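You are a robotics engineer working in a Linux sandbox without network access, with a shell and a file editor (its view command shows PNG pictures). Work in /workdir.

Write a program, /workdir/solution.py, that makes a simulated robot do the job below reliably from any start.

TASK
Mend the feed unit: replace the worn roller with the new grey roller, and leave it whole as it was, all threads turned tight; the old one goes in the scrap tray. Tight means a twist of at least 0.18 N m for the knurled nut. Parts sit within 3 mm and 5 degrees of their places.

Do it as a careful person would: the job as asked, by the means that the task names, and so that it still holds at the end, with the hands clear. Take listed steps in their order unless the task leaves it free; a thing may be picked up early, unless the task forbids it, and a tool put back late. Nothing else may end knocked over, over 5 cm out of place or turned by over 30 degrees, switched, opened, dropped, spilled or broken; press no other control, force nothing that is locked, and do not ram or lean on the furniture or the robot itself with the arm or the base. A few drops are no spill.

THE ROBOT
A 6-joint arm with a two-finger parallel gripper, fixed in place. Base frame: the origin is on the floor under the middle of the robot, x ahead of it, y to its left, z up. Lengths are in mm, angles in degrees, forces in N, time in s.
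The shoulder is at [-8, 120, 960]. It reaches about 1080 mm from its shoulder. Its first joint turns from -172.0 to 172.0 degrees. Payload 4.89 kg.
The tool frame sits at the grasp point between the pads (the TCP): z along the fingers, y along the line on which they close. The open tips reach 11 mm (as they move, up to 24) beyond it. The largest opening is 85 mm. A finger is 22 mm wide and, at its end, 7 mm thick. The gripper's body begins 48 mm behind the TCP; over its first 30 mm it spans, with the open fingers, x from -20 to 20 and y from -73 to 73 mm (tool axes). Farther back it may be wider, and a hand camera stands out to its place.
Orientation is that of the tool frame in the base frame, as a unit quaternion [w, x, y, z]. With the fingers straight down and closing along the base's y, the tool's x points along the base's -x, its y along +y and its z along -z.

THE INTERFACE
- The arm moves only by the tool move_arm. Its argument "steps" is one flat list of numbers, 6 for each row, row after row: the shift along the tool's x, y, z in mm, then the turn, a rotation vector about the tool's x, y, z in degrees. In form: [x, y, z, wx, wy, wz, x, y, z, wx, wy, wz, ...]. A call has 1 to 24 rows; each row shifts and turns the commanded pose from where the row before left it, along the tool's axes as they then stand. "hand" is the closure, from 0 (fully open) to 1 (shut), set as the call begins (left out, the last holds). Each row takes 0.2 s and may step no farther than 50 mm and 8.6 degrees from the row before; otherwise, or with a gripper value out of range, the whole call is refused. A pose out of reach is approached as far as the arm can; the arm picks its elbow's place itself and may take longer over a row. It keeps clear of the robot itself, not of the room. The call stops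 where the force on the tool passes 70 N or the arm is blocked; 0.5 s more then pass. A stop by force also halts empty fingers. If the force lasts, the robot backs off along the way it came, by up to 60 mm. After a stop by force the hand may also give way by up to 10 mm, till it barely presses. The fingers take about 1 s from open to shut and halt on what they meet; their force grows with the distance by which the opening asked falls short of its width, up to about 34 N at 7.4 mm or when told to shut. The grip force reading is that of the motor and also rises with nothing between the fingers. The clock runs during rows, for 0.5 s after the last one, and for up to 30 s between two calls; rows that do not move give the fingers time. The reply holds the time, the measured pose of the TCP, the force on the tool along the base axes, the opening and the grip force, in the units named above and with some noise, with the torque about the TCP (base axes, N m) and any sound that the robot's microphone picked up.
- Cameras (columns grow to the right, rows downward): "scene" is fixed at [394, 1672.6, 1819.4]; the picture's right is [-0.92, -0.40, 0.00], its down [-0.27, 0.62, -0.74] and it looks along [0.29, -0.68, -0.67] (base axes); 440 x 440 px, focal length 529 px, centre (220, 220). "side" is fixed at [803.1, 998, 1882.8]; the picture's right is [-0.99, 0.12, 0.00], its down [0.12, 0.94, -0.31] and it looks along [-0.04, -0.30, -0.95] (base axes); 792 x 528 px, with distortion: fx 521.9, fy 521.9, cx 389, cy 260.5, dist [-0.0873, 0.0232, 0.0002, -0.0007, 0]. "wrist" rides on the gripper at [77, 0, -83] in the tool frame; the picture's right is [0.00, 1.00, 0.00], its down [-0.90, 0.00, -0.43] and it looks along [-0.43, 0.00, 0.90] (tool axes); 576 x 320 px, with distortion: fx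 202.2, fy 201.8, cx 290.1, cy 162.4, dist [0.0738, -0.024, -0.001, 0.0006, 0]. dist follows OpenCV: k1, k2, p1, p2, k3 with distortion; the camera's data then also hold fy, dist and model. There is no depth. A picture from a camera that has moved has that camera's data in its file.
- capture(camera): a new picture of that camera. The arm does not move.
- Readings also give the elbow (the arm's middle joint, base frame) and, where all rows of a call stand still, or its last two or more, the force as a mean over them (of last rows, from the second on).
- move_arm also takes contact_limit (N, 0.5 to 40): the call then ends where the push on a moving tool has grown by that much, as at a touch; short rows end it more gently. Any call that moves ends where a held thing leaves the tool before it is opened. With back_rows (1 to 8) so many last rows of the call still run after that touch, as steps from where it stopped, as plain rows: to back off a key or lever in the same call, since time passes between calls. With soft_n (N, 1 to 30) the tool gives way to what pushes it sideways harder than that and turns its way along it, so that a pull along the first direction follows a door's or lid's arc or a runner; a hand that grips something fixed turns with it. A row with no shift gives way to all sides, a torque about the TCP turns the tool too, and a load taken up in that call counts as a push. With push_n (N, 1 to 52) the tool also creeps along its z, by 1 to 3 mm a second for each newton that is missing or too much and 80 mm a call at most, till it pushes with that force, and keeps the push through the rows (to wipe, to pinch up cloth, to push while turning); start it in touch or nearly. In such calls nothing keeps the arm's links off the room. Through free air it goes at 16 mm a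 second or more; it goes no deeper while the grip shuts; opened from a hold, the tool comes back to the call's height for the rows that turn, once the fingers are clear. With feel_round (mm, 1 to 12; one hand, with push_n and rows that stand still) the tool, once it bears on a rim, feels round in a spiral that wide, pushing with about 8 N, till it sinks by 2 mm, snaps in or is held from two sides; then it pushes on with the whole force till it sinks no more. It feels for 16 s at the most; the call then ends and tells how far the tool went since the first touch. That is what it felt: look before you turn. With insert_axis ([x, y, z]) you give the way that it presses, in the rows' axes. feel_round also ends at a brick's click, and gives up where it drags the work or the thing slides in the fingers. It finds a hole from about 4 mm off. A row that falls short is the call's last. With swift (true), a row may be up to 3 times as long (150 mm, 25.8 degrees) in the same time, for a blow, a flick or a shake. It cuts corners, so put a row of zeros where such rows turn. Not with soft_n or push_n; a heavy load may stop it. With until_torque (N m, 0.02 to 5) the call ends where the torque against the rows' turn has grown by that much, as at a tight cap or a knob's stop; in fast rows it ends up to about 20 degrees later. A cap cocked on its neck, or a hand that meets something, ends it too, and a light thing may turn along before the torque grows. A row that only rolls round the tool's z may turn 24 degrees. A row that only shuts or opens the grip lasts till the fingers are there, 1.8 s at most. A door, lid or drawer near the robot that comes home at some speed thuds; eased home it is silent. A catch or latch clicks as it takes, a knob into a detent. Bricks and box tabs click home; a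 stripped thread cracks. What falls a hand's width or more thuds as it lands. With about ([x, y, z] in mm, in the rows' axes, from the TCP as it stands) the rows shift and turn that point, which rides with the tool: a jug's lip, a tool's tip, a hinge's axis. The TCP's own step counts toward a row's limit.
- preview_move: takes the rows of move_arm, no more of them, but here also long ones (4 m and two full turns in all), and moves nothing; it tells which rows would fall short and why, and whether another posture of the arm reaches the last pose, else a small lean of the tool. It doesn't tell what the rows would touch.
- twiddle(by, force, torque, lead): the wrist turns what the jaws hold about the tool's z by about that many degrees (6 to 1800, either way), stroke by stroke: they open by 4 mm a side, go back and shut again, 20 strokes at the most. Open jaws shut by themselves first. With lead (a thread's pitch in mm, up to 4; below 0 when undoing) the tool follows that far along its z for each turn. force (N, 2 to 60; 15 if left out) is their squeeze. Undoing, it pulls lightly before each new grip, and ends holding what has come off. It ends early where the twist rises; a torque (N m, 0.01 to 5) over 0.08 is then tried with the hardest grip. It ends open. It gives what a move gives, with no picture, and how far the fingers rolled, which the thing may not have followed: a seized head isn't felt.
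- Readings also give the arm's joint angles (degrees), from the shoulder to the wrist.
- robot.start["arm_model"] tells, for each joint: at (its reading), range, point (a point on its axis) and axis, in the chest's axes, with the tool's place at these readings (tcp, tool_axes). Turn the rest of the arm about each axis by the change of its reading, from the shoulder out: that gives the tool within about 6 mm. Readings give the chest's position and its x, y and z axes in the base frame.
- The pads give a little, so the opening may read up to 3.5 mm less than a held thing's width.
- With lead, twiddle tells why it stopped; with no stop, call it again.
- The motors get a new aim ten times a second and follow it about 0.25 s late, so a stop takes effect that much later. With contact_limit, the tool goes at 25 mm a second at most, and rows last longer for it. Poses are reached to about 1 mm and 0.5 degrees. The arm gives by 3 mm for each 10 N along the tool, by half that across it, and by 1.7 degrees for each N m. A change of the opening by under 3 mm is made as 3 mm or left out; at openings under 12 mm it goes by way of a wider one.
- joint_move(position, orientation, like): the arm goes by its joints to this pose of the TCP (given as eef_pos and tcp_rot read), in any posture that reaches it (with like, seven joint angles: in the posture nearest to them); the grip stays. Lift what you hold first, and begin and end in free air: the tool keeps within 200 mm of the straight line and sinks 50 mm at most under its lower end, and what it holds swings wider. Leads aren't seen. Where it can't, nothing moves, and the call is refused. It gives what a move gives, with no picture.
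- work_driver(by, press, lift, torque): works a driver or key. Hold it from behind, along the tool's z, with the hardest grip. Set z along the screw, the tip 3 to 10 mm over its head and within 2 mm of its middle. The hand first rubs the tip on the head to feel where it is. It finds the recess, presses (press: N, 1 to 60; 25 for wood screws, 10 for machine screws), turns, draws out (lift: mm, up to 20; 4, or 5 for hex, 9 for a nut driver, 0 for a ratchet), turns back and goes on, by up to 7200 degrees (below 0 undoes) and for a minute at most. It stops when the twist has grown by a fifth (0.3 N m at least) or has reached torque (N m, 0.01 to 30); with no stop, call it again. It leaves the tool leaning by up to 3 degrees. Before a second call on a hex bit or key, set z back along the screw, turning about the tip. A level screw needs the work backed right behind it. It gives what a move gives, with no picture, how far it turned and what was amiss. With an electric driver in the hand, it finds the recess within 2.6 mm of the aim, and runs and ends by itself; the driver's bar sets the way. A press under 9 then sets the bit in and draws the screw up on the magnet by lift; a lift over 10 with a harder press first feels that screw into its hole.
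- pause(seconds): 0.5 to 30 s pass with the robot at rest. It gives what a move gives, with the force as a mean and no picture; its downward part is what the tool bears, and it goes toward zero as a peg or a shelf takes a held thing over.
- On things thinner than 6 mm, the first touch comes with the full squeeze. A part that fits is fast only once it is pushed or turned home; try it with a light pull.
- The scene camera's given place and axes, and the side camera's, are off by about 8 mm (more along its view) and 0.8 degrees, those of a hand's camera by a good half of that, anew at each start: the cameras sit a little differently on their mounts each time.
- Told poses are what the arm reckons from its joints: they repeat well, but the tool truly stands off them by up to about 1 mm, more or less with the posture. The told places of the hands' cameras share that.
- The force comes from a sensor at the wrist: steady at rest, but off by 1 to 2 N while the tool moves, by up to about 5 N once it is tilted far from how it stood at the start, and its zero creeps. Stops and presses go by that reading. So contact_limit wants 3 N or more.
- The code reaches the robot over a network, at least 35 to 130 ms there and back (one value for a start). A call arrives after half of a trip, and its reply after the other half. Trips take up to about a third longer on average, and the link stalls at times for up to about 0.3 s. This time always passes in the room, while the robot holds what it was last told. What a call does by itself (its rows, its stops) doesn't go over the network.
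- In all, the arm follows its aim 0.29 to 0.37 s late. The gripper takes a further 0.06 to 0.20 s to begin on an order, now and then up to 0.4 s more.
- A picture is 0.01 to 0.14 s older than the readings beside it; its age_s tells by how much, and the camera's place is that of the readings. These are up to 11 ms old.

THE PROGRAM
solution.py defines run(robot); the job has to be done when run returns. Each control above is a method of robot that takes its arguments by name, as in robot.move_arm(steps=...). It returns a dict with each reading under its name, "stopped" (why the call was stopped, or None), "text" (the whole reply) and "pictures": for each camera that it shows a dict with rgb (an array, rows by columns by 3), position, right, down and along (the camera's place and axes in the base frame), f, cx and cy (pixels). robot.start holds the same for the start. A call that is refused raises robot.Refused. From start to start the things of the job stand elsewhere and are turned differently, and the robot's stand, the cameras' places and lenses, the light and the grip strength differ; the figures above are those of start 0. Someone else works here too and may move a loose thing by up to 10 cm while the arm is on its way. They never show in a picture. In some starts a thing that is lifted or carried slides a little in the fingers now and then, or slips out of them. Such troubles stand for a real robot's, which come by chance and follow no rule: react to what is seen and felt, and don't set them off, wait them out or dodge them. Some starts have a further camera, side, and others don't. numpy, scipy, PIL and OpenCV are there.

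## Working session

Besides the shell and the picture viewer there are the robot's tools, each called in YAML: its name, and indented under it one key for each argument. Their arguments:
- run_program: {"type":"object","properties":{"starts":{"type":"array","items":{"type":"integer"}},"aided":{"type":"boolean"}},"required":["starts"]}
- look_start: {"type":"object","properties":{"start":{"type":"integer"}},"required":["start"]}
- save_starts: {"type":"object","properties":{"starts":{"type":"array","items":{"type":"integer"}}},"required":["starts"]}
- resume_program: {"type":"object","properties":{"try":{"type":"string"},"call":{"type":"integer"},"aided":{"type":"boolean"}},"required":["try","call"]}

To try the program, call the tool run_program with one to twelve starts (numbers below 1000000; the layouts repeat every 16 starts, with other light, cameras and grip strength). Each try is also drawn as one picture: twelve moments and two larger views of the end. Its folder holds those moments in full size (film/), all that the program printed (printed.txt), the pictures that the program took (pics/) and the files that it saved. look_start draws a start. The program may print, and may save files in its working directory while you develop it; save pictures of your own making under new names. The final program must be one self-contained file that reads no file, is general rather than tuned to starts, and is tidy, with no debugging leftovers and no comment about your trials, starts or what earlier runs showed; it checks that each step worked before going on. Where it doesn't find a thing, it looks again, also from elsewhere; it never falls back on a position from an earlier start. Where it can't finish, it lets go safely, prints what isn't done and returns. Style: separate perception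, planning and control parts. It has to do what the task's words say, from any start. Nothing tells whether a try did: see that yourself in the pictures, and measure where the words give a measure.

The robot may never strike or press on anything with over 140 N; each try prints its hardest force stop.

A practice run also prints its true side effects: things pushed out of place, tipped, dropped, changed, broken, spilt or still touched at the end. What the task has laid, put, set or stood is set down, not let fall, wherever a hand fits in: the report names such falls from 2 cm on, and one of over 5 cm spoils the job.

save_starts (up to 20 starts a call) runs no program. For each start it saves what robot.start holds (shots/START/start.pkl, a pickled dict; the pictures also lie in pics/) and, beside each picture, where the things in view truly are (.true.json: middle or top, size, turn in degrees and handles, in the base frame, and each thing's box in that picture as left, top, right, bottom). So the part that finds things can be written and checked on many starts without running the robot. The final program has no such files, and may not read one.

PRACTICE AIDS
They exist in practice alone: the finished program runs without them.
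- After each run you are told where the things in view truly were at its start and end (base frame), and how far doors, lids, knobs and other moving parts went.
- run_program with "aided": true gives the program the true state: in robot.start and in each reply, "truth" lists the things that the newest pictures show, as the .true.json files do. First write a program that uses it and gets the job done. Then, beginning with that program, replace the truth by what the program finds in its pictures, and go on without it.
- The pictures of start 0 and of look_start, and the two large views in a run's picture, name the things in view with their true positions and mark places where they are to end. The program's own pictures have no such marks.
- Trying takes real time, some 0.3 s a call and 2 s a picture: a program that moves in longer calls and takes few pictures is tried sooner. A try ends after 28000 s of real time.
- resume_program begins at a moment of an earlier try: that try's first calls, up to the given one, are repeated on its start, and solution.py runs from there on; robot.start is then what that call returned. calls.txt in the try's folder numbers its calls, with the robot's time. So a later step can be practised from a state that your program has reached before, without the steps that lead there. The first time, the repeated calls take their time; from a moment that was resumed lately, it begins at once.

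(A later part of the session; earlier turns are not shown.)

```bash
cd /workdir; cat src/g_job.py
```

```text
# ======================================================================================
# The job
# ======================================================================================

TIGHT_TWIST = 0.30     # what the wrist reads when a nut is well over the twist that is asked
NUT_OPENING = NUT.width + 10
MOST_STEPS = 80        # the job takes about 15 steps when nothing goes wrong


class Worker:
    """Looks for things, and takes, carries and sets down parts."""

    def __init__(self, robot):
        self.robot = robot
        self.shape = ArmShape(robot.start)
        self.arm = Arm(robot, self.shape)
        self.scene = Scene()
        self.load = self.held = None      # the part in the fingers, and its pose in the tool frame

    def terrain(self, without=None):
        return Terrain(self.shape, self.scene.unit[:3, 3], self.scene.room, self.scene.bodies(without))

    def travel(self, goal):
        points = hand_points(self.arm.opening)
        if self.load:
            points = np.vstack([points, transform(self.held, body_points(self.load.kind))])
            self.arm.move(plan_route(self.terrain(), self.arm.aim, goal, points, 2, 16), 18)
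        else:
            self.arm.move(plan_route(self.terrain(), self.arm.aim, goal, points, 3, 20), 32, 16)

    def look(self):
        view = self.arm.look()
        if self.load:
            view.hide(transform(view.tool @ self.held, self.load.kind.hull))
        return view

    def look_around(self, target, height, count=3):
        views = []
        tools = plan_outlooks(self.terrain(), target, height, count)
        if tools and self.shape.turn_between(self.arm.aim, tools[0]) > self.shape.turn_between(self.arm.aim, tools[-1]):
            tools.reverse()
        for tool in tools:
            self.travel(tool)
            if not self.load:
                self.arm.open_to(85)
            views.append(self.look())
        return views

    # ---- Getting to know the bench

    def stereo_views(self, tool):
        views = []
        for shift in ((0, 0, 0), (0, 55, 0), (55, 0, 0), (0, -55, 0)):
            self.arm.move([self.shape.drawn_in(tool @ frame(shift), 10.0)], 45, 16)
            views.append(self.arm.look())
        return views

    def tall_things(self, azimuth, height):
        """Points on the upper parts of the tall things in this direction, seen from high up near the robot."""
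        group = self.stereo_views(tool_down(self.shape.polar(azimuth, 480, height), azimuth))
        points = stereo_points(group[0], group[1:], self.scene.bench - 25, height - 180)
        return points[points[:, 2] > self.scene.bench + TALL]

    def find_unit(self, height):
        """Looks down from high up, first where the scene camera points. Returns the views that show the unit."""
        camera, shape = self.robot.start["pictures"]["scene"], self.shape
        eye, along = np.array(camera["position"]), np.array(camera["along"])
        azimuth = shape.azimuth(eye + along * (shape.origin[2] - 110 - eye[2]) / along[2])
        self.arm.move([shape.drawn_in(shifted(self.arm.aim, UP * (height - self.arm.aim[2, 3])))], 45)
        for swing in (0, -35, 35, -70, 70, 0):
            way = np.linspace(shape.azimuth(self.arm.aim[:3, 3]), azimuth + swing, 5)[1:]
            tools = [tool_down(shape.polar(angle, 620, height), angle) for angle in way]
            self.arm.move(tools, 45, 16)
            views = self.stereo_views(tools[-1])
            points = stereo_points(views[0], views[1:], height - 600, height - 50)
            if len(points) < 200:
                continue
            centre = shape.polar(azimuth + swing, 720, bench_height(points))
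            region = Region(centre, 400, BenchMap(views, centre), 70)
            support, self.scene.unit = search_unit(views, self.scene.fitted(), region, centre[2], SINKING)
            if support > GOOD_SUPPORT:
                return views
        raise GiveUp("the feed unit was not found")

    def calibrate(self, views, reaches):
        """Fits the unit and the camera's mount together."""
        solids = unit_solids(self.scene.fitted())
        self.scene.unit = fit_edges(views, solids, self.scene.unit, SINKING, reaches, calibrate=True)
        for view in views:
            view.hide_fingers()
        if edge_support(views, solids, self.scene.unit)[0] < GOOD_SUPPORT:
            raise Mishap("the views of the unit don't agree")

    def touch_unit(self):
        """Feels the height of a nut's top, which the pictures can't tell from the camera's height on the hand."""
        scene, arm = self.scene, self.arm
        tops = [scene.seat(nut)[:3, 3] + UP * NUT.height / 2 for nut in scene.nuts]
        touch = plan_touch(self.terrain(), tops, arm.aim)
        if touch is None:
            raise GiveUp("the feed unit is out of reach")
        above = self.shape.drawn_in(shifted(touch, UP * 40))
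        self.travel(above)
        arm.close()
        arm.move([shifted(touch, UP * 28)], 10)
        rises = []
        while len(rises) < 2 or abs(rises[-1] - rises[-2]) > 0.6:
            if len(rises) > 4 or not arm.feel_to(shifted(touch, -UP * 28), 2.5, 4.0):
                raise Mishap("the nut's top was not felt")
            rises.append(arm.pose[2, 3] - touch[2, 3])
            arm.follow([shifted(touch, UP * (rises[-1] + 8))], 8.0)
        rise = np.mean(rises[-2:])
        arm.move([shifted(above, UP * min(rise, 0))], 15)
        arm.mount[:3] += rise * arm.look().told[2, :3]
        scene.lift_all(rise)

    def survey(self):
        """Maps the bench, finds the unit, the tray and the grey roller, and calibrates the hand camera."""
        scene, shape = self.scene, self.shape
        height = shape.origin[2] + 220
        self.arm.open_to(85)
        groups = [self.find_unit(height)]
        azimuth = shape.azimuth(scene.unit[:3, 3])
        for turn, aside in ((90, 20), (-90, -90)):
            place = np.append((scene.unit[:3, 3] + aside * heading(azimuth + 90))[:2], height - 25)
            groups.append(self.stereo_views(shape.drawn_in(tool_down(place, azimuth + turn), 60.0)))
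        views = sum(groups, [])
        self.calibrate(views, (14, 12, 10, 8, 6, 4, 2.5, 1.5))
        points = [stereo_points(group[0], group[1:], scene.bench - 25, height - 60) for group in groups]
        scene.set_room(np.vstack(points + [self.tall_things(azimuth + swing, height + 160) for swing in (20, -20)]))
        views += self.look_around(scene.unit[:3, 3], 165, 4)
        self.calibrate(views[:12:2] + views[12:], (4, 2.5, 1.5, 1.5))
        self.touch_unit()
        for view in views:
            view.hide_fingers()
        scene.map = BenchMap(views[:12], scene.unit[:3, 3])
        for part in (scene.tray, scene.grey):
            found = scene.candidates(views, part, scene.unit[:3, 3], 450)
            part.lost = not found or found[0][0] < GOOD_SUPPORT + 0.05
            part.pose = None if part.lost else found[0][1]
        scene.complete_room()

    def follow_up(self, part, candidates):
        """Looks closely at what may be a lost part. Returns whether it was found."""
        for support, pose in candidates:
            if support < SURE_SUPPORT or part.kind is NUT:
                support, pose = self.scene.examine(self.look_around(pose[:3, 3], 50 + part.kind.length), part, pose)
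            if support > GOOD_SUPPORT:
                part.turn_up(pose)
                self.scene.clear_room()
                return True
            part.rule_out(pose)
        return False

    def search(self, part):
        """Looks for a part that isn't where it was, from more and more places. Faint signs are followed last."""
        scene = self.scene
        last = np.append((scene.unit if part.pose is None else part.pose)[:2, 3], scene.bench)
        azimuth, views, faint = self.shape.azimuth(last), [], []
        for turn, aside in ((0, 0), (-90, 170), (90, 170), (0, 120), (180, 120), (-90, 340)):
            views += self.look_around(last + aside * heading(azimuth + turn), 220)
            scene.track_unit(views)
            if scene.find_seated(views, part):
                return
            found = scene.candidates(views, part, last, 250 + aside)
            if self.follow_up(part, [item for item in found[:3] if item[0] > GOOD_SUPPORT]):
                return
            faint += [item for item in found if item[0] <= GOOD_SUPPORT]
        if not self.follow_up(part, ranked(faint)[:8]):
            raise GiveUp(f"the {part.kind.name} was not found")

    def search_unit_again(self):
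        scene, views = self.scene, []
        for height in (190, 290):
            views += self.look_around(scene.unit[:3, 3], height)
            if scene.track_unit(views):
                return
            support, pose = search_unit(views, scene.fitted(), Region(scene.unit[:3, 3], 200, scene.map, 70),
                                        scene.bench)
            if support > GOOD_SUPPORT:
                scene.unit = upright(pose[:3, 3], yaw_of(scene.unit) + wrap(yaw_of(pose) - yaw_of(scene.unit), 180))
                return
        raise GiveUp("the feed unit was lost from sight")

    def sight_unit(self, view):
        """Follows the unit in a view from near by. Returns whether it has stayed about where it was."""
        before = self.scene.unit
        if not self.scene.track_unit([view]):
            self.search_unit_again()
            return False
        return gap(before, self.scene.unit) + abs(wrap(yaw_of(before) - yaw_of(self.scene.unit))) < 8

    def sight(self, part):
        """Follows a loose part in a view from near by. Returns how far it has moved."""
        before = part.pose
        if self.scene.track([self.look()], part):
            return gap(before, part.pose)
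        part.go_missing(before)
        raise Mishap(f"the {part.kind.name} is not where it was")

    # ---- Taking and setting down

    def descend(self, tool):
        """Goes straight to the pose with the empty hand, feeling its way."""
        arm = self.arm
        if arm.feel_to(tool, 5.0):
            if distance(arm.pose, tool) > 2.0:
                raise Mishap("the fingers met something on the way down")
            arm.follow([shifted(arm.aim, UP * 1.5)], 5.0)
        arm.settle(tool)

    def close_on(self, part):
        """Grips a part that sits on the unit, and moves to where that pushes the unit to neither side."""
        arm = self.arm
        if not arm.grip(part.kind.width):
            part.go_missing(self.scene.seat(part))
            raise Mishap(f"the fingers missed the {part.kind.name}")
        push = arm.push @ arm.aim[:3, 1]
        if abs(push) > 3.0:
            arm.follow([arm.aim @ frame((0, 0.15 * push, 0))], 5.0)

    def take_up(self, part, pose):
        self.load, self.held = part, measure_held(self.arm.look(), part.kind, in_fingers(self.arm.pose, pose))
        part.fitted, part.pose, part.misses, part.grips = False, None, [], []

    def lift(self, height):
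        """Lifts the gripped part. If it sticks, it is put back and let go."""
        start, part = self.arm.aim, self.load
        if self.arm.feel_to(shifted(start, UP * height), 4.0, 9.0):
            self.arm.feel_to(start, 4.0)
            part.go_missing(start @ self.held)
            self.let_go()
            raise Mishap(f"the {part.kind.name} sticks")

    def drag(self, part, tool, shift):
        """Draws a part out of a place where the fingers can't get round it."""
        arm = self.arm
        self.travel(shifted(tool, UP * 30))
        arm.close()
        if arm.feel_to(shifted(tool, -UP * 8), 3.0, 4.0):
            arm.drag(shift)
        part.go_missing(shifted(part.pose, shift))
        part.grips = []
        arm.move([shifted(arm.aim, UP * 30)], 12)

    def pick(self, part):
        """Takes a loose part and lifts it a little, or else draws it into the open."""
        arm, kind, tried = self.arm, part.kind, part.grips
        for _ in range(4):
            terrain = self.terrain(part)
            cost, tool, opening = plan_grip(terrain, kind, part.pose, arm.aim, kind.height + 25,
                                            lambda tool: like_any(tool, tried))
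            if cost + 100 * len(tried) > Terrain.PENALTIES[0]:
                drag_cost, *drag = plan_drag(terrain, self.scene.map, kind, part.pose)
                if drag_cost < cost + 100 * len(tried):
                    return self.drag(part, *drag)
            if tool is None:
                raise GiveUp(f"the {kind.name} is out of reach")
            planned, part.grips = part.pose, tried + [tool]
            arm.open_to(opening)
            self.travel(backed_off(tool, kind.height + 25))
            if self.sight(part) < 8:
                break
        tool = follow_part(kind, tool, planned, part.pose)
        arm.move([backed_off(tool, kind.height + 10)], 15)
        self.descend(tool)
        if self.sight(part) > 4:
            raise Mishap(f"the {kind.name} has moved")
        if not arm.grip(grip_width(kind, inverse(tool) @ part.pose)):
            part.go_missing(part.pose)
            raise Mishap(f"the fingers missed the {kind.name}")
        self.take_up(part, part.pose)
        self.lift(25)

    def check_load(self, view):
        """Follows the held part in the fingers."""
        support, held = track_held(view, self.load.kind, self.held)
        if support < HELD_SUPPORT:
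            raise Mishap(f"the {self.load.kind.name} has shifted in the fingers")
        self.held = held

    def let_go(self):
        """Opens the fingers and draws them off the part."""
        part, arm = self.load, self.arm
        self.load = None
        arm.open_to(grip_width(part.kind, self.held) + FINGER_ROOM)
        arm.move([self.shape.drawn_in(backed_off(arm.aim, part.kind.height + 22), 1.0)], 12)

    def set_down(self, tool):
        """Lowers the held part till it stands, which it should with the tool at this pose, and lets it go."""
        part, arm = self.load, self.arm
        self.travel(shifted(tool, UP * 22))
        if not arm.feel_to(shifted(tool, -UP * 6), 3.0, 4.0):
            raise Mishap(f"nothing bears the {part.kind.name}")
        floor = TRAY_FLOOR if TRAY_FLOOR in self.scene.floors_under(tool @ self.held) else 0.0
        part.pose = settled(part.kind, arm.pose @ self.held, self.scene.bench + floor)
        self.let_go()
        part.lost = tilt_of(tool) > 20
        if not part.lost:
            self.sight(part)

    def park(self):
        scene = self.scene
        neighbours = np.vstack([filled(body) for body in scene.bodies()])
        tool = plan_parking(self.terrain(), scene.map, self.load.kind, self.held, self.arm.aim, scene.unit, neighbours)
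        if tool is None:
            raise GiveUp(f"there is no room to set the {self.load.kind.name} down")
        self.set_down(tool)

    def fetch(self, part):
        """Returns whether it got the part upright and by its middle; if not, the part now lies more handily."""
        self.pick(part)
< truncated lines 314-326 >
...nut_grip = None          # where the tool takes the nut that is being turned
        self.strokes = None           # the lowest and highest yaw of the strokes on that nut
        self.slides_back = 0
        self.both_tried = self.inspected = False

    def hover_over(self, plan):
        """Goes over the tool pose that `plan` gives with its lift, till the unit is seen to stay. Returns the pose."""
        for _ in range(4):
            tool, lift = plan()
            if tool is None:
                raise GiveUp("a part of the unit is out of reach")
            self.travel(shifted(tool, UP * lift))
            unit = self.scene.unit
            if self.load:
                self.check_load(self.arm.look())
            if self.sight_unit(self.look()):
                return self.scene.unit @ inverse(unit) @ tool
        raise Mishap("the unit keeps moving")

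    def reach_for(self, part, lift):
        """Brings the open fingers round a part on the shaft."""
        def plan():
            seat = self.scene.seat(part)
            _, tool, opening = plan_grip(self.terrain(part), part.kind, seat, self.arm.aim, lift,
                                         lambda tool: 10 * side_on(seat, tool) + 300 * tilt_of(tool))
            self.arm.open_to(opening or self.arm.opening)
            return tool, lift

        self.descend(self.hover_over(plan))

    def slide_unit(self, shift):
        """Slides the unit on the bench, holding it low down by its roller."""
        scene, arm = self.scene, self.arm
        roller = scene.worn if scene.worn.fitted else scene.grey
        lift = STUD_TOP + 14 - (roller.kind.seat - roller.kind.height / 2)

        def plan():
            return plan_sliding(self.terrain(roller), roller.kind, scene.seat(roller), shift), lift

        arm.open_to(roller.kind.width + FINGER_ROOM)
        tool = self.hover_over(plan)
        before = scene.unit
        self.descend(tool)
        self.close_on(roller)
        give = 4.0 * unit_vector(shift)
        arm.feel_to(shifted(arm.aim, shift + give), 3.0, 30.0)
        arm.follow([shifted(arm.aim, -give)], 3.0)
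        scene.unit = shifted(scene.unit, (arm.pose - tool)[:3, 3] * [1, 1, 0])
        arm.open_to(roller.kind.width + FINGER_ROOM)
        arm.move([shifted(arm.aim, UP * lift)], 12)
        self.sight_unit(self.look())
        return scene.unit[:3, 3] - before[:3, 3]

    def make_room(self):
        """Slides the unit a little where a nut is out of reach or too near to something."""
        scene = self.scene
        if scene.worn.fitted or scene.grey.fitted:
            terrain = Terrain(self.shape, scene.unit[:3, 3], scene.room[scene.room[:, 2] > scene.bench + 35],
                              scene.loose_bodies())
            shift = plan_unit_shift(terrain, scene.map, scene.unit, self.shift)
            if shift is None:
                raise GiveUp("the feed unit is out of reach")
            if shift.any():
                self.shift += self.slide_unit(shift)

    def reach_for_nut(self, nut):
        """Brings the open fingers round a nut on its stud, centred on it by feel."""
        def plan():
            place = grip_at(NUT, self.scene.place(nut), 0)[:3, 3]
            _, self.strokes = plan_strokes(self.terrain(nut), place)
            return tool_down(place, self.strokes[0] + 90), 26 - nut.undone

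        self.arm.open_to(NUT_OPENING)
        self.descend(self.hover_over(plan))
        self.close_on(nut)
        self.nut_grip = self.arm.aim[:3, 3].copy()
        self.arm.open_to(NUT_OPENING)

    def regrip(self, nut, yaw):
        """Takes a new grip on the nut at this yaw."""
        self.arm.move([tool_down(self.nut_grip, yaw)], 10, 22)
        self.close_on(nut)
        self.nut_grip[:2] = self.arm.aim[:2, 3]

    def stroke(self, nut, angle, press=0.0, **options):
        """Turns the gripped nut clockwise, following its thread. Returns why it was stopped, or None."""
        arm, start = self.arm, self.arm.yaw
        stopped = arm.roll(angle, angle / 360 * THREAD_PITCH + press, **options)
        nut.undone += (arm.yaw - start) / 360 * THREAD_PITCH
        if not stopped:
            self.nut_grip += 0.07 * arm.push
        return stopped

    def comes_off(self):
        """Pulls lightly at the gripped nut; it goes back down if its thread still holds."""
        start = self.arm.aim
        if self.arm.feel_to(shifted(start, UP * 6), 1.0, 4.0):
            self.arm.follow([start], 5.0)
            return False
        return True

    def unscrew(self, nut):
        arm = self.arm
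        self.reach_for_nut(nut)
        low, high = self.strokes
        while nut.undone < 2 * THREAD_LENGTH:
            self.regrip(nut, low)
            if self.stroke(nut, low - high):
                raise Mishap("the nut could not be turned")
            self.nut_grip[2] = arm.aim[2, 3]
            if nut.undone > THREAD_LENGTH + 0.2 and self.comes_off():
                nut.undone = THREAD_LENGTH
                self.take_up(nut, shifted(self.scene.place(nut), UP * 6))
                arm.move([shifted(arm.aim, UP * 12)], 6)
                return
            arm.open_to(NUT_OPENING)
        raise GiveUp("a nut doesn't come off")

    def lift_off(self, part):
        """Draws a part up off the shaft."""
        lift = STUD_TOP + 12 - (part.kind.seat - part.kind.height / 2)
        self.reach_for(part, lift)
        self.close_on(part)
        self.take_up(part, self.scene.seat(part))
        self.lift(lift)

    def take_off(self, part):
        self.make_room()
        if part.kind is NUT:
            self.unscrew(part)
        else:
            self.lift_off(part)
        if part is not self.scene.worn:
            self.park()

    def scrap(self, part):
        """Stands the part in the middle of the tray."""
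        scene = self.scene
        if self.load is not part and not self.fetch(part):
            return
        for _ in range(4):
            place = upright(scene.tray.pose[:3, 3] + UP * (TRAY_FLOOR - TRAY.height / 2 + part.kind.height / 2),
                            yaw_of(scene.tray.pose))
            tool = plan_scrapping(self.terrain(), part.kind, self.held, place, self.arm.aim)
            if tool is None:
                raise GiveUp("the scrap tray is out of reach")
            self.travel(self.shape.drawn_in(shifted(tool, UP * 45)))
            self.check_load(self.arm.look())
            if self.sight(scene.tray) < 8:
                return self.set_down(tool)
        raise Mishap("the tray keeps moving")

    def put_on(self, part):
        """Lowers the held part over its stud or the shaft, till it bears where it should."""
        scene, arm, kind = self.scene, self.arm, part.kind
        part.undone = THREAD_LENGTH if kind is NUT else 0.0
        peg = (SHAFT_TOP if kind.round and kind is not NUT else STUD_TOP) - (kind.seat - kind.height / 2) - part.undone

        def plan():
            seat = shifted(scene.seat(part), UP * part.undone)
            if kind is not NUT:
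                return plan_fitting(self.terrain(), kind, self.held, seat, arm.aim, peg + 20), peg + 20
            _, self.strokes = plan_strokes(self.terrain(), grip_at(NUT, scene.seat(part), 0)[:3, 3])
            return carrying(tool_down(seat[:3, 3], self.strokes[1]), self.held, seat), peg + 18

        tool = self.hover_over(plan)
        tool = carrying(tool, self.held, shifted(scene.seat(part), UP * part.undone))
        arm.move([shifted(tool, UP * (peg + 5))], 8)
        arm.settle(tool)
        arm.feel_to(shifted(tool, -UP * 5), 2.0 if kind is NUT else 4.0)
        caught = kind is not NUT
        if kind is NUT or arm.pose[2, 3] > tool[2, 3] + 3:
            caught |= arm.feel_round(3.0)
            arm.follow([shifted(arm.aim, UP * 2)], 5.0)
            arm.feel_to(shifted(arm.aim, UP * (tool[2, 3] - 5 - arm.aim[2, 3])), 3.0)
        if not -4 < arm.pose[2, 3] - tool[2, 3] < (3.0 if caught else 1.6):
            arm.feel_to(shifted(tool, UP * (peg + 18)), 5.0, 12.0)
            raise Mishap(f"the {kind.name} didn't go on")
        part.fitted, part.tight = True, False

    def start_thread(self, nut):
        """Gives the held nut its first turn on the stud, pressing lightly."""
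        arm, (low, high) = self.arm, self.strokes
        axis, start = (arm.pose @ self.held)[:3, 3] * [1, 1, 0], arm.aim
        arm.follow([upright(axis + UP * (angle / 360 * THREAD_PITCH - 0.7), angle) @ shifted(start, -axis)
                    for angle in np.linspace(0, low - high, 7)], 5.0, 12.0, swift=True)
        nut.undone -= (high - low) / 360 * THREAD_PITCH
        self.nut_grip = axis + (arm.aim - arm.pose)[:3, 3] * [1, 1, 0] + 0.15 * arm.push
        self.load = None
        arm.open_to(NUT_OPENING)

    def fit(self, part):
        self.make_room()
        if not self.fetch(part):
            return
        self.put_on(part)
        if part.kind is NUT:
            self.start_thread(part)
            return self.screw_down(part)
        self.let_go()
        view = self.look()
        self.scene.track_unit([view])
        if not self.scene.is_seated([view], part):
            part.go_missing(self.scene.seat(part))
            raise Mishap(f"the {part.kind.name} is not seen on its seat")

    def wrench(self, low):
        """Turns the gripped nut in small steps, no farther than to this yaw. Returns whether it came tight."""
        twists = [0.0, 0.0]
        while sorted(twists)[-2] < TIGHT_TWIST and self.arm.yaw > low:
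            self.arm.roll(3.0)
            twists.append(self.arm.twist)
        return sorted(twists)[-2] >= TIGHT_TWIST

    def screw_down(self, nut, snug=False):
        """Turns a nut that is on its stud, between the open fingers, till it is tight."""
        arm, (low, high) = self.arm, self.strokes
        self.nut_grip[2] = grip_at(NUT, self.scene.seat(nut), 0)[2, 3] + 0.5
        nut.tight = False
        for _ in range(int(360 * (nut.undone + 4) / THREAD_PITCH / (high - low))):
            self.regrip(nut, high)
            snug = snug or self.stroke(nut, high - low, 0.7 * (nut.undone > THREAD_LENGTH - 0.2),
                                       turn=22.5 if nut.undone > 1.0 else 9.0, until_torque=0.15)
            nut.tight = bool(snug) and self.wrench(low)
            arm.open_to(NUT_OPENING)
            if nut.tight:
                nut.undone = 0.0
                arm.move([shifted(arm.aim, UP * 26)], 12)
                return
        nut.undone = THREAD_LENGTH
        raise Mishap("the nut doesn't come tight")

    def tighten(self, nut):
        self.reach_for_nut(nut)
        self.screw_down(nut)

    def try_again(self, nut):
        """Makes sure that a nut has stayed tight while the other was tightened."""
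        self.reach_for_nut(nut)
        self.screw_down(nut, snug=True)
        self.both_tried = True

    def slide_back(self):
        self.slides_back += 1
        self.shift += self.slide_unit(-self.shift)

    def inspect(self):
        """Looks the finished work over. What isn't seen in its place counts as lost."""
        scene = self.scene
        views = self.look_around(scene.unit[:3, 3], 190)
        if not scene.track_unit(views):
            return self.search_unit_again()
        for nut in scene.nuts:
            if not scene.is_seated(views, nut):
                nut.go_missing(scene.seat(nut))
        views = self.look_around(scene.tray.pose[:3, 3] - UP * TRAY.height / 2, 190, 2)
        for part in (scene.tray, scene.worn):
            if not scene.track(views, part):
                part.go_missing(part.pose)
        self.inspected = not any(part.lost for part in scene.things)

    def next_step(self):
        """The step that the state of things calls for, followed by its part if it has one; None when all is done."""
        scene = self.scene
        if scene.map is None:
            return self.survey,
        for part in scene.things:
            if part.lost:
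                return self.search, part
        if scene.worn.fitted:
            top_down = (*scene.nuts, scene.plate, scene.bush, scene.worn)
            return self.take_off, next(part for part in top_down if part.fitted)
        if not scene.is_scrapped(scene.worn):
            return self.scrap, scene.worn
        for part in (scene.grey, scene.bush, scene.plate, *scene.nuts):
            if not part.fitted:
                return self.fit, part
            if part.kind is NUT and not part.tight:
                return self.tighten, part
        if not self.both_tried:
            return self.try_again, scene.nuts[0]
        if np.linalg.norm(self.shift) > 2.5 and self.slides_back < 2:
            return self.slide_back,
        return None if self.inspected else (self.inspect,)

    def recover(self):
        """Gets the hand clear and empty after a mishap."""
        arm = self.arm
        if self.load and arm.width_held is None:
            self.load.go_missing(arm.pose @ self.held)
            self.load = None
        if self.load:
            self.park()
        else:
            arm.open_to(arm.opening + 8 * arm.shut)
            arm.feel_to(self.shape.drawn_in(backed_off(arm.aim, 45), 1.0), 5.0, 15.0)

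    def work(self):
        """Takes step after step till all is done; after a mishap the hand is first got clear."""
        troubled = False
        for _ in range(MOST_STEPS):
            step = (self.recover,) if troubled else self.next_step()
            if step is None:
                return
            try:
                step[0](*step[1:])
                troubled = False
            except Mishap as mishap:
                print("Trying again:", mishap)
                troubled = True
        raise GiveUp("too much went wrong")

    def leave_off(self):
        """Sets down what is in the fingers, if need be right where the hand is, and gets the hand clear."""
        arm = self.arm
        with suppress(Mishap, GiveUp):
            self.recover()
        with suppress(Mishap, GiveUp):
            if self.load:
                arm.feel_to(shifted(arm.aim, UP * (self.scene.bench - arm.aim[2, 3])), 4.0, 4.0)
                self.let_go()
        with suppress(Mishap):
            arm.feel_to(self.shape.drawn_in(shifted(arm.aim, UP * 80)), 5.0, 15.0)

    def left_to_do(self):
        scene = self.scene
        jobs = [] if scene.is_scrapped(scene.worn) else ["the worn roller is not in the tray"]
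        jobs += [f"a {part.kind.name} is not fitted" for part in scene.parts[1:] if not part.fitted]
        jobs += ["a nut is not tight" for nut in scene.nuts if nut.fitted and not nut.tight and not scene.worn.fitted]
        return list(dict.fromkeys(jobs)) or ["the last checks were not made"]


def run(robot):
    job = Job(robot)
    try:
        job.work()
        print("Done: the grey roller is in, both nuts are tight and the worn roller is in the tray.")
    except GiveUp as reason:
        job.leave_off()
        print(f"Stopped, since {reason}. Not done: {'; '.join(job.left_to_do())}.")
```

```bash
cd /workdir; for s in 104 107 108 109; do echo "== $s"; grep -E '^ *[0-9]+ +[0-9.]+ +(!|> (take_off|scrap|fit|tighten|try_again|slide_back|inspect|search|recover|survey|drag|follow_up))' runs/025_start$s/log.txt | cut -c1-170; cat runs/025_start$s/printed.txt | tail -8; done
```

```text
== 104
   0    0.0  > survey 
  60   81.7  > take_off knurled nut-1
 135  225.8  > take_off knurled nut1
 203  347.1  > take_off bridge plate
 215  366.2  > take_off brass bush
 227  387.7  > take_off worn roller
 236  404.5  > scrap worn roller
 244  417.4  > fit grey roller
 263  449.7  > fit brass bush
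 282  472.7  > fit bridge plate
 299  494.0  > fit knurled nut-1
 374  638.5  > fit knurled nut1
 457  786.0  > try_again knurled nut-1
 469  800.9  > slide_back 
 481  819.8  > slide_back 
 492  834.1  > inspect 
Done: the grey roller is in, both nuts are tight and the worn roller is in the tray.
sim 852 real 925 cpu 40 calls 503
== 107
   0    0.0  > survey 
  60   85.0  > take_off knurled nut-1
 127  215.7  > take_off knurled nut1
 192  335.0  > take_off bridge plate
 204  353.2  > take_off brass bush
 217  374.8  > take_off worn roller
 226  391.3  > scrap worn roller
 234  404.5  > fit grey roller
 249  425.2  > fit grey roller
 266  449.2  > fit brass bush
 286  473.7  > fit bridge plate
 306  496.6  > fit knurled nut-1
 309  500.2     ! pick Mishap('the knurled nut is not where it was')
 309  500.2    ! fetch Mishap('the knurled nut is not where it was')
 309  500.2   ! fit Mishap('the knurled nut is not where it was')
 309  500.2  > recover 
 310  503.1  > search knurled nut-1
 317  512.3   > follow_up knurled nut-1
 323  538.4  > fit knurled nut-1
 334  551.1      ! lift Mishap('it slipped out of the fingers')
 334  551.1     ! pick Mishap('it slipped out of the fingers')
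 334  551.1    ! fetch Mishap('it slipped out of the fingers')
 334  551.1   ! fit Mishap('it slipped out of the fingers')
 334  551.1  > recover 
 336  554.9  > search knurled nut-1
 343  564.9   > follow_up knurled nut-1
 349  589.8  > fit knurled nut-1
 426  731.5  > fit knurled nut1
 506  877.9  > try_again knurled nut-1
 529  904.8  > inspect 
Trying again: the knurled nut is not where it was
Trying again: it slipped out of the fingers
Done: the grey roller is in, both nuts are tight and the worn roller is in the tray.
sim 924 real 987 cpu 78 calls 540
== 108
   0    0.0  > survey 
  60   80.0  > take_off knurled nut-1
 125  205.5  > take_off knurled nut1
 190  321.4  > take_off bridge plate
 202  340.9  > take_off brass bush
 211  352.4     ! lift Mishap('it slipped out of the fingers')
 211  352.4    ! lift_off Mishap('it slipped out of the fingers')
 211  352.4   ! take_off Mishap('it slipped out of the fingers')
 211  352.4  > recover 
 213  356.8  > search brass bush
 220  365.8  > take_off brass bush
 234  389.2  > take_off worn roller
 243  405.4  > scrap worn roller
 252  419.5  > fit grey roller
 275  453.7  > fit brass bush
 294  475.9  > fit bridge plate
 313  499.5  > fit knurled nut-1
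 384  626.0  > fit knurled nut1
 461  760.2  > try_again knurled nut-1
 479  781.0  > inspect 
Trying again: it slipped out of the fingers
Done: the grey roller is in, both nuts are tight and the worn roller is in the tray.
sim 799 real 837 cpu 37 calls 490
== 109
   0    0.0  > survey 
  60   85.2  > take_off knurled nut-1
 137  233.5  > take_off knurled nut1
 198  348.5      ! travel Mishap('it slipped out of the fingers')
 198  348.5     ! set_down Mishap('it slipped out of the fingers')
 198  348.5    ! park Mishap('it slipped out of the fingers')
 198  348.5   ! take_off Mishap('it slipped out of the fingers')
 198  348.5  > recover 
 200  352.2  > search knurled nut1
 207  361.9   > follow_up knurled nut1
 213  385.6  > take_off bridge plate
 225  406.8  > take_off brass bush
 237  427.4  > take_off worn roller
 244  443.6  > scrap worn roller
 252  456.5  > fit grey roller
 271  505.3  > fit brass bush
 290  529.4  > fit bridge plate
 307  550.5  > fit knurled nut-1
 388  700.7  > fit knurled nut1
 396  711.2     ! pick Mishap('the knurled nut has moved')
 396  711.2    ! fetch Mishap('the knurled nut has moved')
 396  711.2   ! fit Mishap('the knurled nut has moved')
 396  711.2  > recover 
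 397  713.9  > fit knurled nut1
 411  738.3  > search knurled nut1
 418  749.1   > follow_up knurled nut1
 424  775.3  > fit knurled nut1
 438  799.2  > search knurled nut1
 445  809.7   > follow_up knurled nut1
 457  846.2   > follow_up knurled nut1
 463  878.0   > follow_up knurled nut1
 469  913.9   > follow_up knurled nut1
 475  951.1   > follow_up knurled nut1
 481  986.8  > fit knurled nut1
 557 1125.7  > try_again knurled nut-1
 571 1143.1  > slide_back 
 581 1159.0  > slide_back 
 590 1172.8  > inspect 
Trying again: it slipped out of the fingers
Trying again: the knurled nut has moved
Done: the grey roller is in, both nuts are tight and the worn roller is in the tray.
sim 1190 real 1281 cpu 207 calls 601
```

```bash
cd /workdir; awk '$1>=386 && $1<=500' runs/025_start109/log.txt | cut -c1-230 | grep -v '> travel'
```

```text
 386  697.0     . 1  [673.4, 644.0, 898.9] y67 t0.3 F [-0.8, 0.2, -0.1] Mz 0.38 o 25.4 
 387  699.2    . 1 {'hand': 0.58} [673.2, 643.9, 899.2] y67 t0.1 F [0.2, 0.4, -0.4] Mz -0.01 o 35.9 
 388  700.7    . 4 {'swift': False} [672.6, 643.6, 925.4] y67 t0.1 F [0.4, 0.3, -0.3] Mz -0.02 o 35.9 
 388  700.7  > fit knurled nut1
 388  700.7   > make_room 
 388  700.7   > fetch knurled nut1
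 388  700.7    > pick knurled nut1
 388  700.7     = plan_grip 1 [474.9 427.7 806.3 y-110.0 t45.0] 38.0 cpu 0.1
 389  702.4     . 1 {'hand': 0.55} [672.6, 643.6, 925.4] y67 t0.1 F [0.6, 0.3, -0.4] Mz -0.01 o 39.4 
 390  706.0      . 14 {'swift': True} [466.1, 400.7, 834.8] y70 t44.9 F [-1.7, 0.1, -0.6] Mz -0.26 o 39.4 
 391  706.0     = track knurled nut1 True [479.4 438.6 786.9 y0.0 t0.0]  0.59/72 0.59/72 cpu 0.0
 392  707.5     . 3 {'swift': False} [470.8, 411.1, 824.2] y70 t45.0 F [-2.0, -0.4, -0.2] Mz -0.27 o 39.4 
 392  707.5     > descend 
 393  709.3      . 5 {'contact_limit': 5.0} [477.3, 427.0, 806.6] y70 t45.0 F [-1.8, 0.2, -0.3] Mz -0.29 o 39.4 
 394  710.2      . 1  [475.0, 428.5, 806.9] y70 t45.0 F [-1.9, 0.0, -0.4] Mz -0.27 o 39.4 
 395  711.2      . 1  [475.1, 428.4, 806.8] y70 t44.9 F [-2.1, -0.2, -0.5] Mz -0.29 o 39.4 
 396  711.2     = track knurled nut1 True [477.0 431.9 786.9 y0.0 t0.0]  0.39/91 0.39/98 cpu 0.0
 396  711.2     ! pick Mishap('the knurled nut has moved')
 396  711.2    ! fetch Mishap('the knurled nut has moved')
 396  711.2   ! fit Mishap('the knurled nut has moved')
 396  711.2  > recover 
 397  713.9   . 9 {'contact_limit': 15.0} [464.9, 398.1, 839.1] y70 t45.0 F [-1.7, 0.4, -0.5] Mz -0.27 o 39.4 
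 397  713.9  > fit knurled nut1
 397  713.9   > make_room 
 397  713.9   > fetch knurled nut1
 397  713.9    > pick knurled nut1
 397  713.9     = plan_grip 1 [468.6 424.8 806.3 y-140.0 t45.0] 38.0 cpu 0.1
 398  715.0     . 1 {'hand': 0.55} [464.8, 398.3, 838.9] y70 t45.0 F [-1.6, 0.7, -1.0] Mz -0.27 o 39.4 
 399  716.7      . 5 {'swift': True} [447.5, 406.6, 835.0] y40 t45.1 F [-0.7, 1.1, -1.0] Mz -0.27 o 39.4 
 400  716.7     = track knurled nut1 True [480.0 438.5 786.9 y0.0 t0.0]  0.23/77 0.57/72 cpu 0.0
 401  718.2     . 3 {'swift': False} [458.6, 420.0, 823.6] y40 t45.1 F [-1.2, 1.1, -0.6] Mz -0.29 o 39.4 
 401  718.2     > descend 
 402  720.0      . 5 {'contact_limit': 5.0} [471.4, 431.2, 807.2] y40 t45.1 F [-1.2, 1.0, -0.6] Mz -0.27 o 39.4 
 403  720.9      . 1  [471.2, 431.3, 807.2] y40 t45.0 F [-0.9, 0.7, -0.8] Mz -0.24 o 39.4 
 404  720.9     = track knurled nut1 True [479.0 437.9 786.9 y0.0 t0.0]  0.50/92 0.51/92 cpu 0.0
 405  722.4     . 1 {'hand': 1.0} [471.2, 431.3, 807.3] y40 t45.0 F [-1.5, 0.9, -0.4] Mz -0.28 o 26.1 
 406  722.4     = grip knurled nut was [7.2 0.0 21.7 y180.0 t45.0] now [6.7 0.0 22.2 y-180.0 t45.0]  0.41/78
 406  722.4     > lift 
 407  724.7      . 7 {'contact_limit': 9.0} [471.5, 431.5, 831.7] y40 t45.0 F [-1.0, 1.1, -1.6] Mz -0.29 o 26.1 
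 407  724.7    > park 
 407  724.7     > set_down 
 408  732.7       . 18 {'swift': False} [589.5, 533.3, 826.9] y-15 t45.1 F [-0.8, -1.6, -1.1] Mz -0.1 o 26.1 
 409  735.5      . 10 {'contact_limit': 4.0} [589.4, 533.5, 804.6] y-15 t45.0 F [-0.7, -1.8, 0.5] Mz -0.12 o 26.1 S 10: contact; the commanded pose now lies on the row's line
 409  735.5      > let_go 
 410  736.8       . 1 {'hand': 0.55} [589.4, 533.5, 804.6] y-15 t45.0 F [-0.6, -1.6, 0.0] Mz -0.1 o 38.2 
 411  738.3       . 4 {'swift': False} [613.9, 527.2, 830.1] y-15 t45.0 F [-1.2, -1.5, -0.5] Mz -0.12 o 38.2 
 411  738.3  > search knurled nut1
 411  738.3   > look_around 
 412  741.7     . 13 {'swift': True} [569.5, 539.5, 999.9] y-104 t0.5 F [0.5, 0.5, -0.4] Mz -0.02 o 38.2 
 413  743.3    . 1 {'hand': 0.0} [569.6, 539.4, 999.8] y-104 t0.5 F [-0.2, 0.6, -0.5] Mz -0.02 o 85.0 
 415  746.2     . 10 {'swift': True} [569.5, 539.5, 999.7] y36 t0.4 F [0.4, 0.4, -0.6] Mz -0.01 o 85.0 
 417  749.1     . 10 {'swift': True} [569.4, 539.6, 999.8] y176 t0.5 F [0.3, 0.2, -0.3] Mz 0.0 o 85.0 
 418  749.1   = track_unit  True [620.7 644.1 779.9 y178.9 t0.0]  0.32/517 0.61/513 cpu 0.3
 418  749.1   = is_seated knurled nut1 False  0.11/156 cpu 0.0
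 418  749.1   = is_seated knurled nut1 False  0.13/156 cpu 0.0
 418  749.1   = is_seated knurled nut1 False  0.11/156 cpu 0.0
 418  749.1   = candidates knurled nut1 [('0.44', '[570.1 537.7 792.9 y-104.6 t90.0]', ''), ('0.27', '[584.5 595.9 792.9 y178.7 t90.0]', '')]  cpu 17.9
 418  749.1   > follow_up knurled nut1
 418  749.1    > look_around 
 419  769.5      . 6 {'swift': True} [570.4, 537.7, 868.5] y176 t0.5 F [0.1, 0.4, 0.1] Mz -0.02 o 85.0 
 421  772.4      . 10 {'swift': True} [570.4, 537.6, 868.8] y36 t0.4 F [0.5, 0.5, -0.5] Mz -0.01 o 85.0 
 423  775.3      . 10 {'swift': True} [570.3, 537.6, 868.7] y-104 t0.3 F [0.4, 0.8, -0.3] Mz -0.01 o 85.0 
 424  775.3    = examine knurled nut1 0.44 [570.0 537.9 792.9 y-104.0 t90.0] up 90  0.13/157 0.46/141 0.45/142 0.47/141 0.47/139 0.46/141 0.19/168 0.23/126 cpu 0.8
 424  775.3  > fit knurled nut1
 424  775.3   > make_room 
 424  775.3   > fetch knurled nut1
 424  775.3    > pick knurled nut1
 424  775.3     = plan_grip 12 [557.0 541.2 806.3 y166.0 t45.0] 38.0 cpu 0.0
 425  778.1     . 1 {'hand': 0.55} [570.3, 537.6, 868.7] y-104 t0.3 F [0.3, 0.2, -0.6] Mz -0.01 o 38.2 
 426  780.9      . 10 {'swift': True} [530.2, 547.4, 833.7] y-14 t45.1 F [0.1, 1.9, -1.1] Mz -0.31 o 38.2 
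 427  780.9     = track knurled nut1 True [569.3 538.0 792.9 y-103.1 t90.0]  0.71/51 0.72/51 cpu 0.0
 428  782.2     . 2 {'swift': False} [540.3, 544.8, 822.8] y-13 t45.1 F [0.7, 2.2, -1.3] Mz -0.35 o 38.2 
 428  782.2     > descend 
 429  783.9      . 5 {'contact_limit': 5.0} [556.5, 541.1, 805.9] y-13 t45.1 F [0.7, 2.2, -1.4] Mz -0.36 o 38.2 
 430  784.9      . 1  [556.4, 540.8, 805.9] y-13 t45.2 F [0.5, 2.2, -1.5] Mz -0.35 o 38.2 
 431  784.9     = track knurled nut1 True [568.7 537.8 792.9 y-105.0 t90.0]  0.74/54 0.74/54 cpu 0.0
 432  786.6     . 1 {'hand': 1.0} [556.4, 540.9, 805.9] y-13 t45.1 F [0.3, 2.2, -1.3] Mz -0.34 o 25.4 
 433  786.6     = grip knurled nut was [0.3 -0.0 18.2 y180.0 t44.9] now [-0.1 0.0 18.6 y-180.0 t44.9]  0.49/29
 433  786.6     > lift 
 434  788.8      . 7 {'contact_limit': 9.0} [556.7, 541.1, 831.6] y-13 t45.2 F [0.4, 1.8, -2.8] Mz -0.33 o 25.4 
 434  788.8    > park 
 434  788.8     > set_down 
 435  793.6       . 13 {'swift': False} [585.6, 532.4, 826.8] y-15 t45.1 F [-1.6, -1.6, -1.2] Mz -0.13 o 25.4 
 436  796.3      . 10 {'contact_limit': 4.0} [585.5, 532.7, 804.5] y-15 t45.0 F [-0.6, -1.3, 0.4] Mz -0.09 o 25.4 S 10: contact; the commanded pose now lies on the row's line
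 436  796.3      > let_go 
 437  797.6       . 1 {'hand': 0.55} [585.5, 532.6, 804.5] y-15 t45.0 F [-0.8, -1.5, -0.2] Mz -0.1 o 37.8 
 438  799.2       . 4 {'swift': False} [610.1, 525.4, 830.0] y-15 t45.0 F [-0.9, -1.5, -0.8] Mz -0.12 o 37.8 
 438  799.2  > search knurled nut1
 438  799.2   > look_around 
 439  802.4     . 12 {'swift': True} [572.3, 535.8, 1000.5] y-104 t0.2 F [0.6, 0.3, -0.7] Mz -0.02 o 37.8 
 440  803.9    . 1 {'hand': 0.0} [572.9, 535.0, 1000.3] y-104 t0.2 F [0.4, 0.5, 0.2] Mz -0.01 o 85.0 
 442  806.8     . 10 {'swift': True} [572.6, 535.4, 999.8] y36 t0.4 F [0.7, 0.5, -0.2] Mz -0.01 o 85.0 
 444  809.7     . 10 {'swift': True} [572.8, 535.4, 1000.2] y176 t0.3 F [0.5, 0.1, -0.3] Mz 0.0 o 85.0 
 445  809.7   = track_unit  True [620.7 644.3 779.9 y178.8 t0.0]  0.62/521 0.62/521 cpu 0.3
 445  809.7   = is_seated knurled nut1 False  0.12/155 cpu 0.0
 445  809.7   = is_seated knurled nut1 False  0.13/154 cpu 0.0
 445  809.7   = is_seated knurled nut1 False  0.10/154 cpu 0.0
 445  809.7   = candidates knurled nut1 [('0.54', '[572.3 536.0 786.9 y0.0 t0.0]', '')]  cpu 18.6
 445  809.7   > follow_up knurled nut1
 445  809.7    > look_around 
 446  830.8      . 6 {'swift': True} [572.0, 534.8, 862.9] y176 t0.3 F [0.4, 0.4, 0.3] Mz -0.01 o 85.0 
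 448  833.7      . 10 {'swift': True} [572.3, 535.3, 862.6] y36 t0.1 F [0.1, 1.0, -0.4] Mz -0.02 o 85.0 
 450  836.6      . 10 {'swift': True} [572.5, 535.3, 862.7] y-105 t0.1 F [0.6, 0.4, -0.2] Mz -0.01 o 85.0 
 451  836.6    = examine knurled nut1 0.01 [571.5 532.7 792.9 y178.8 t90.0] up 90  0.01/160 0.01/155 0.02/120 0.01/154 0.01/147 0.02/140 0.01/178 0.01/213 cpu 0.8
 451  836.6   > look_around 
 452  840.4     . 10 {'swift': True} [695.6, 417.3, 999.6] y-117 t0.4 F [0.4, 0.7, -0.1] Mz -0.02 o 85.0 
 454  843.3     . 10 {'swift': True} [695.6, 417.7, 999.4] y23 t0.2 F [0.3, 0.5, 0.1] Mz -0.02 o 85.0 
 456  846.2     . 10 {'swift': True} [695.6, 417.8, 999.4] y163 t0.2 F [0.4, 0.6, -0.5] Mz -0.02 o 85.0 
 457  846.2   = track_unit  True [620.7 644.2 779.9 y178.8 t0.0]  0.58/1034 0.58/1034 cpu 0.6
 457  846.2   = is_seated knurled nut1 False  0.10/214 cpu 0.0
 457  846.2   = is_seated knurled nut1 False  0.10/214 cpu 0.0
 457  846.2   = is_seated knurled nut1 False  0.08/214 cpu 0.0
 457  846.2   = candidates knurled nut1 [('0.29', '[573.1 596.8 792.9 y-179.9 t90.0]', '')]  cpu 22.3
 457  846.2   > follow_up knurled nut1
 457  846.2   > look_around 
 458  872.6     . 12 {'swift': True} [450.2, 653.7, 1000.3] y149 t0.3 F [0.6, 0.5, -0.5] Mz -0.01 o 85.0 
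 460  876.3     . 14 {'swift': True} [450.2, 653.5, 1000.4] y-31 t0.1 F [0.6, 0.1, 0.4] Mz -0.01 o 85.0 
 462  878.0     . 4 {'swift': True} [450.1, 653.6, 1000.5] y-71 t0.0 F [0.5, 0.9, -0.3] Mz -0.01 o 85.0 
 463  878.0   = track_unit  True [620.7 644.1 779.9 y178.9 t0.0]  0.57/1441 0.57/1440 cpu 0.9
 463  878.0   = is_seated knurled nut1 False  0.08/383 cpu 0.1
 463  878.0   = is_seated knurled nut1 False  0.08/384 cpu 0.1
 463  878.0   = is_seated knurled nut1 False  0.07/384 cpu 0.1
 463  878.0   = candidates knurled nut1 [('0.30', '[661.7 680.4 814.9 y180.0 t90.0]', '')]  cpu 26.4
 463  878.0   > follow_up knurled nut1
 463  878.0   > look_around 
 464  908.1     . 8 {'swift': True} [655.8, 621.6, 999.5] y-103 t0.2 F [0.7, 0.6, -0.2] Mz -0.01 o 85.0 
 466  911.0     . 10 {'swift': True} [656.1, 621.7, 1000.0] y37 t0.3 F [0.2, 0.7, -0.8] Mz -0.03 o 85.0 
 468  913.9     . 10 {'swift': True} [656.2, 621.9, 999.7] y177 t0.2 F [0.3, 0.5, -0.3] Mz -0.01 o 85.0 
 469  913.9   = track_unit  True [620.7 644.2 779.9 y178.9 t0.0]  0.56/1889 0.56/1889 cpu 1.3
 469  913.9   = is_seated knurled nut1 False  0.07/554 cpu 0.1
 469  913.9   = is_seated knurled nut1 False  0.08/554 cpu 0.1
 469  913.9   = is_seated knurled nut1 False  0.09/552 cpu 0.1
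 469  913.9   = candidates knurled nut1 []  cpu 27.1
 469  913.9   > follow_up knurled nut1
 469  913.9   > look_around 
 470  945.3     . 9 {'swift': True} [490.3, 448.8, 999.6] y174 t0.3 F [0.9, 0.8, -0.3] Mz -0.02 o 85.0 
 472  948.2     . 10 {'swift': True} [490.4, 448.7, 999.8] y33 t0.3 F [0.7, 0.5, -0.6] Mz -0.01 o 85.0 
 474  951.1     . 10 {'swift': True} [490.4, 449.0, 999.7] y-106 t0.0 F [0.1, 0.5, -0.5] Mz -0.01 o 85.0 
 475  951.1   = track_unit  True [620.8 644.2 779.9 y178.9 t0.0]  0.55/2263 0.55/2263 cpu 1.5
 475  951.1   = is_seated knurled nut1 False  0.07/653 cpu 0.1
 475  951.1   = is_seated knurled nut1 False  0.07/645 cpu 0.1
 475  951.1   = is_seated knurled nut1 False  0.06/642 cpu 0.1
 475  951.1   = candidates knurled nut1 [('0.44', '[491.3 515.4 786.9 y0.0 t0.0]', '')]  cpu 25.8
 475  951.1   > follow_up knurled nut1
 475  951.1    > look_around 
 476  981.0      . 7 {'swift': True} [491.4, 515.2, 862.6] y-102 t0.3 F [0.3, 0.5, -0.2] Mz -0.02 o 85.0 
 478  983.9      . 10 {'swift': True} [491.4, 515.3, 862.9] y38 t0.3 F [0.8, 0.6, -0.3] Mz 0.0 o 85.0 
 480  986.8      . 10 {'swift': True} [491.5, 515.4, 862.9] y179 t0.2 F [0.7, 0.3, -0.6] Mz -0.02 o 85.0 
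 481  986.8    = examine knurled nut1 0.58 [490.9 514.8 786.9 y0.0 t0.0] up 0  0.27/159 0.55/195 0.57/194 0.57/195 0.57/196 0.57/195 0.55/195 0.45/224 cpu 0.9
 481  986.8  > fit knurled nut1
 481  986.8   > make_room 
 481  986.8   > fetch knurled nut1
 481  986.8    > pick knurled nut1
 481  986.8     = plan_grip 0 [490.9 514.8 805.4 y-0.0 t0.0] 38.0 cpu 0.1
 482  989.8     . 1 {'hand': 0.55} [491.5, 515.4, 863.0] y178 t0.2 F [0.7, 0.3, -0.1] Mz -0.02 o 37.4 
 483  991.0      . 2 {'swift': True} [490.7, 514.9, 844.4] y180 t0.2 F [0.7, 0.4, -0.1] Mz -0.01 o 37.4 
 484  991.0     = track knurled nut1 True [490.2 514.6 786.9 y0.0 t0.0]  0.46/72 0.46/72 cpu 0.0
 485  992.3     . 2 {'swift': False} [490.1, 514.5, 829.2] y180 t0.1 F [0.5, 0.4, 0.0] Mz 0.0 o 37.4 
 485  992.3     > descend 
 486  994.0      . 5 {'contact_limit': 5.0} [489.9, 514.6, 805.4] y180 t0.2 F [0.2, 0.3, -0.1] Mz -0.01 o 37.4 
 487  994.0     = track knurled nut1 True [490.5 514.8 786.9 y0.0 t0.0]  0.55/93 0.55/93 cpu 0.0
 488  995.5     . 1 {'hand': 1.0} [489.9, 514.5, 805.5] y180 t0.2 F [0.3, 0.7, -0.1] Mz -0.01 o 26.1 
 489  995.5     = grip knurled nut was [0.7 -0.0 18.6 y0.0 t0.1] now [0.6 -0.0 18.6 y-0.0 t0.1]  0.64/68
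 489  995.5     > lift 
 490  997.8      . 7 {'contact_limit': 9.0} [490.6, 514.9, 830.5] y180 t0.1 F [0.4, 0.3, -1.3] Mz -0.02 o 26.1 
 490  997.8   > put_on knurled nut1
 490  997.8    > hover_over 
 491 1001.3      . 13 {'swift': False} [568.3, 644.7, 926.6] y132 t0.1 F [0.4, 0.1, -1.1] Mz -0.02 o 26.1 
 492 1001.3     = held knurled nut was [0.6 -0.0 18.6 y-0.0 t0.1] now [0.5 -0.0 18.6 y-0.0 t0.1]  0.67 
 493 1001.3     = track_unit  True [620.7 643.7 779.9 y178.6 t0.0]  0.59/179 0.56/180 cpu 0.1
 494 1003.1    . 3 {'swift': False} [568.4, 644.7, 912.6] y132 t0.1 F [0.1, 0.7, -0.8] Mz 0.0 o 26.1 
 495 1004.1    . 1  [569.0, 645.1, 912.5] y132 t0.1 F [0.4, 0.5, -0.4] Mz -0.01 o 26.1 
 496 1005.0    . 1  [567.9, 645.5, 913.2] y132 t0.1 F [0.8, 0.7, -0.8] Mz -0.02 o 26.1 
 497 1006.9    . 7 {'contact_limit': 5.0} [568.2, 645.3, 905.1] y132 t0.1 F [0.4, 0.6, -0.1] Mz 0.0 o 26.1 S 6: contact; the commanded pose now lies on the row's line,
 498 1011.7    . 2 {'push_n': 10, 'feel_round': 3.0} [567.1, 645.2, 905.0] y132 t0.8 F [0.4, 0.9, 0.2] Mz -0.02 o 26.1 S 2: it sank and bears again, or is held from two sides; the
 499 1012.7    . 1  [567.1, 645.4, 907.1] y132 t0.9 F [0.6, 1.0, -0.7] Mz -0.03 o 26.1 
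 500 1014.2    . 3 {'contact_limit': 5.0} [567.1, 645.1, 904.9] y132 t0.8 F [0.8, 0.6, 0.1] Mz -0.02 o 26.1 S 3: contact; the commanded pose now lies on the row's line,
 500 1014.2   > start_thread knurled nut1
```

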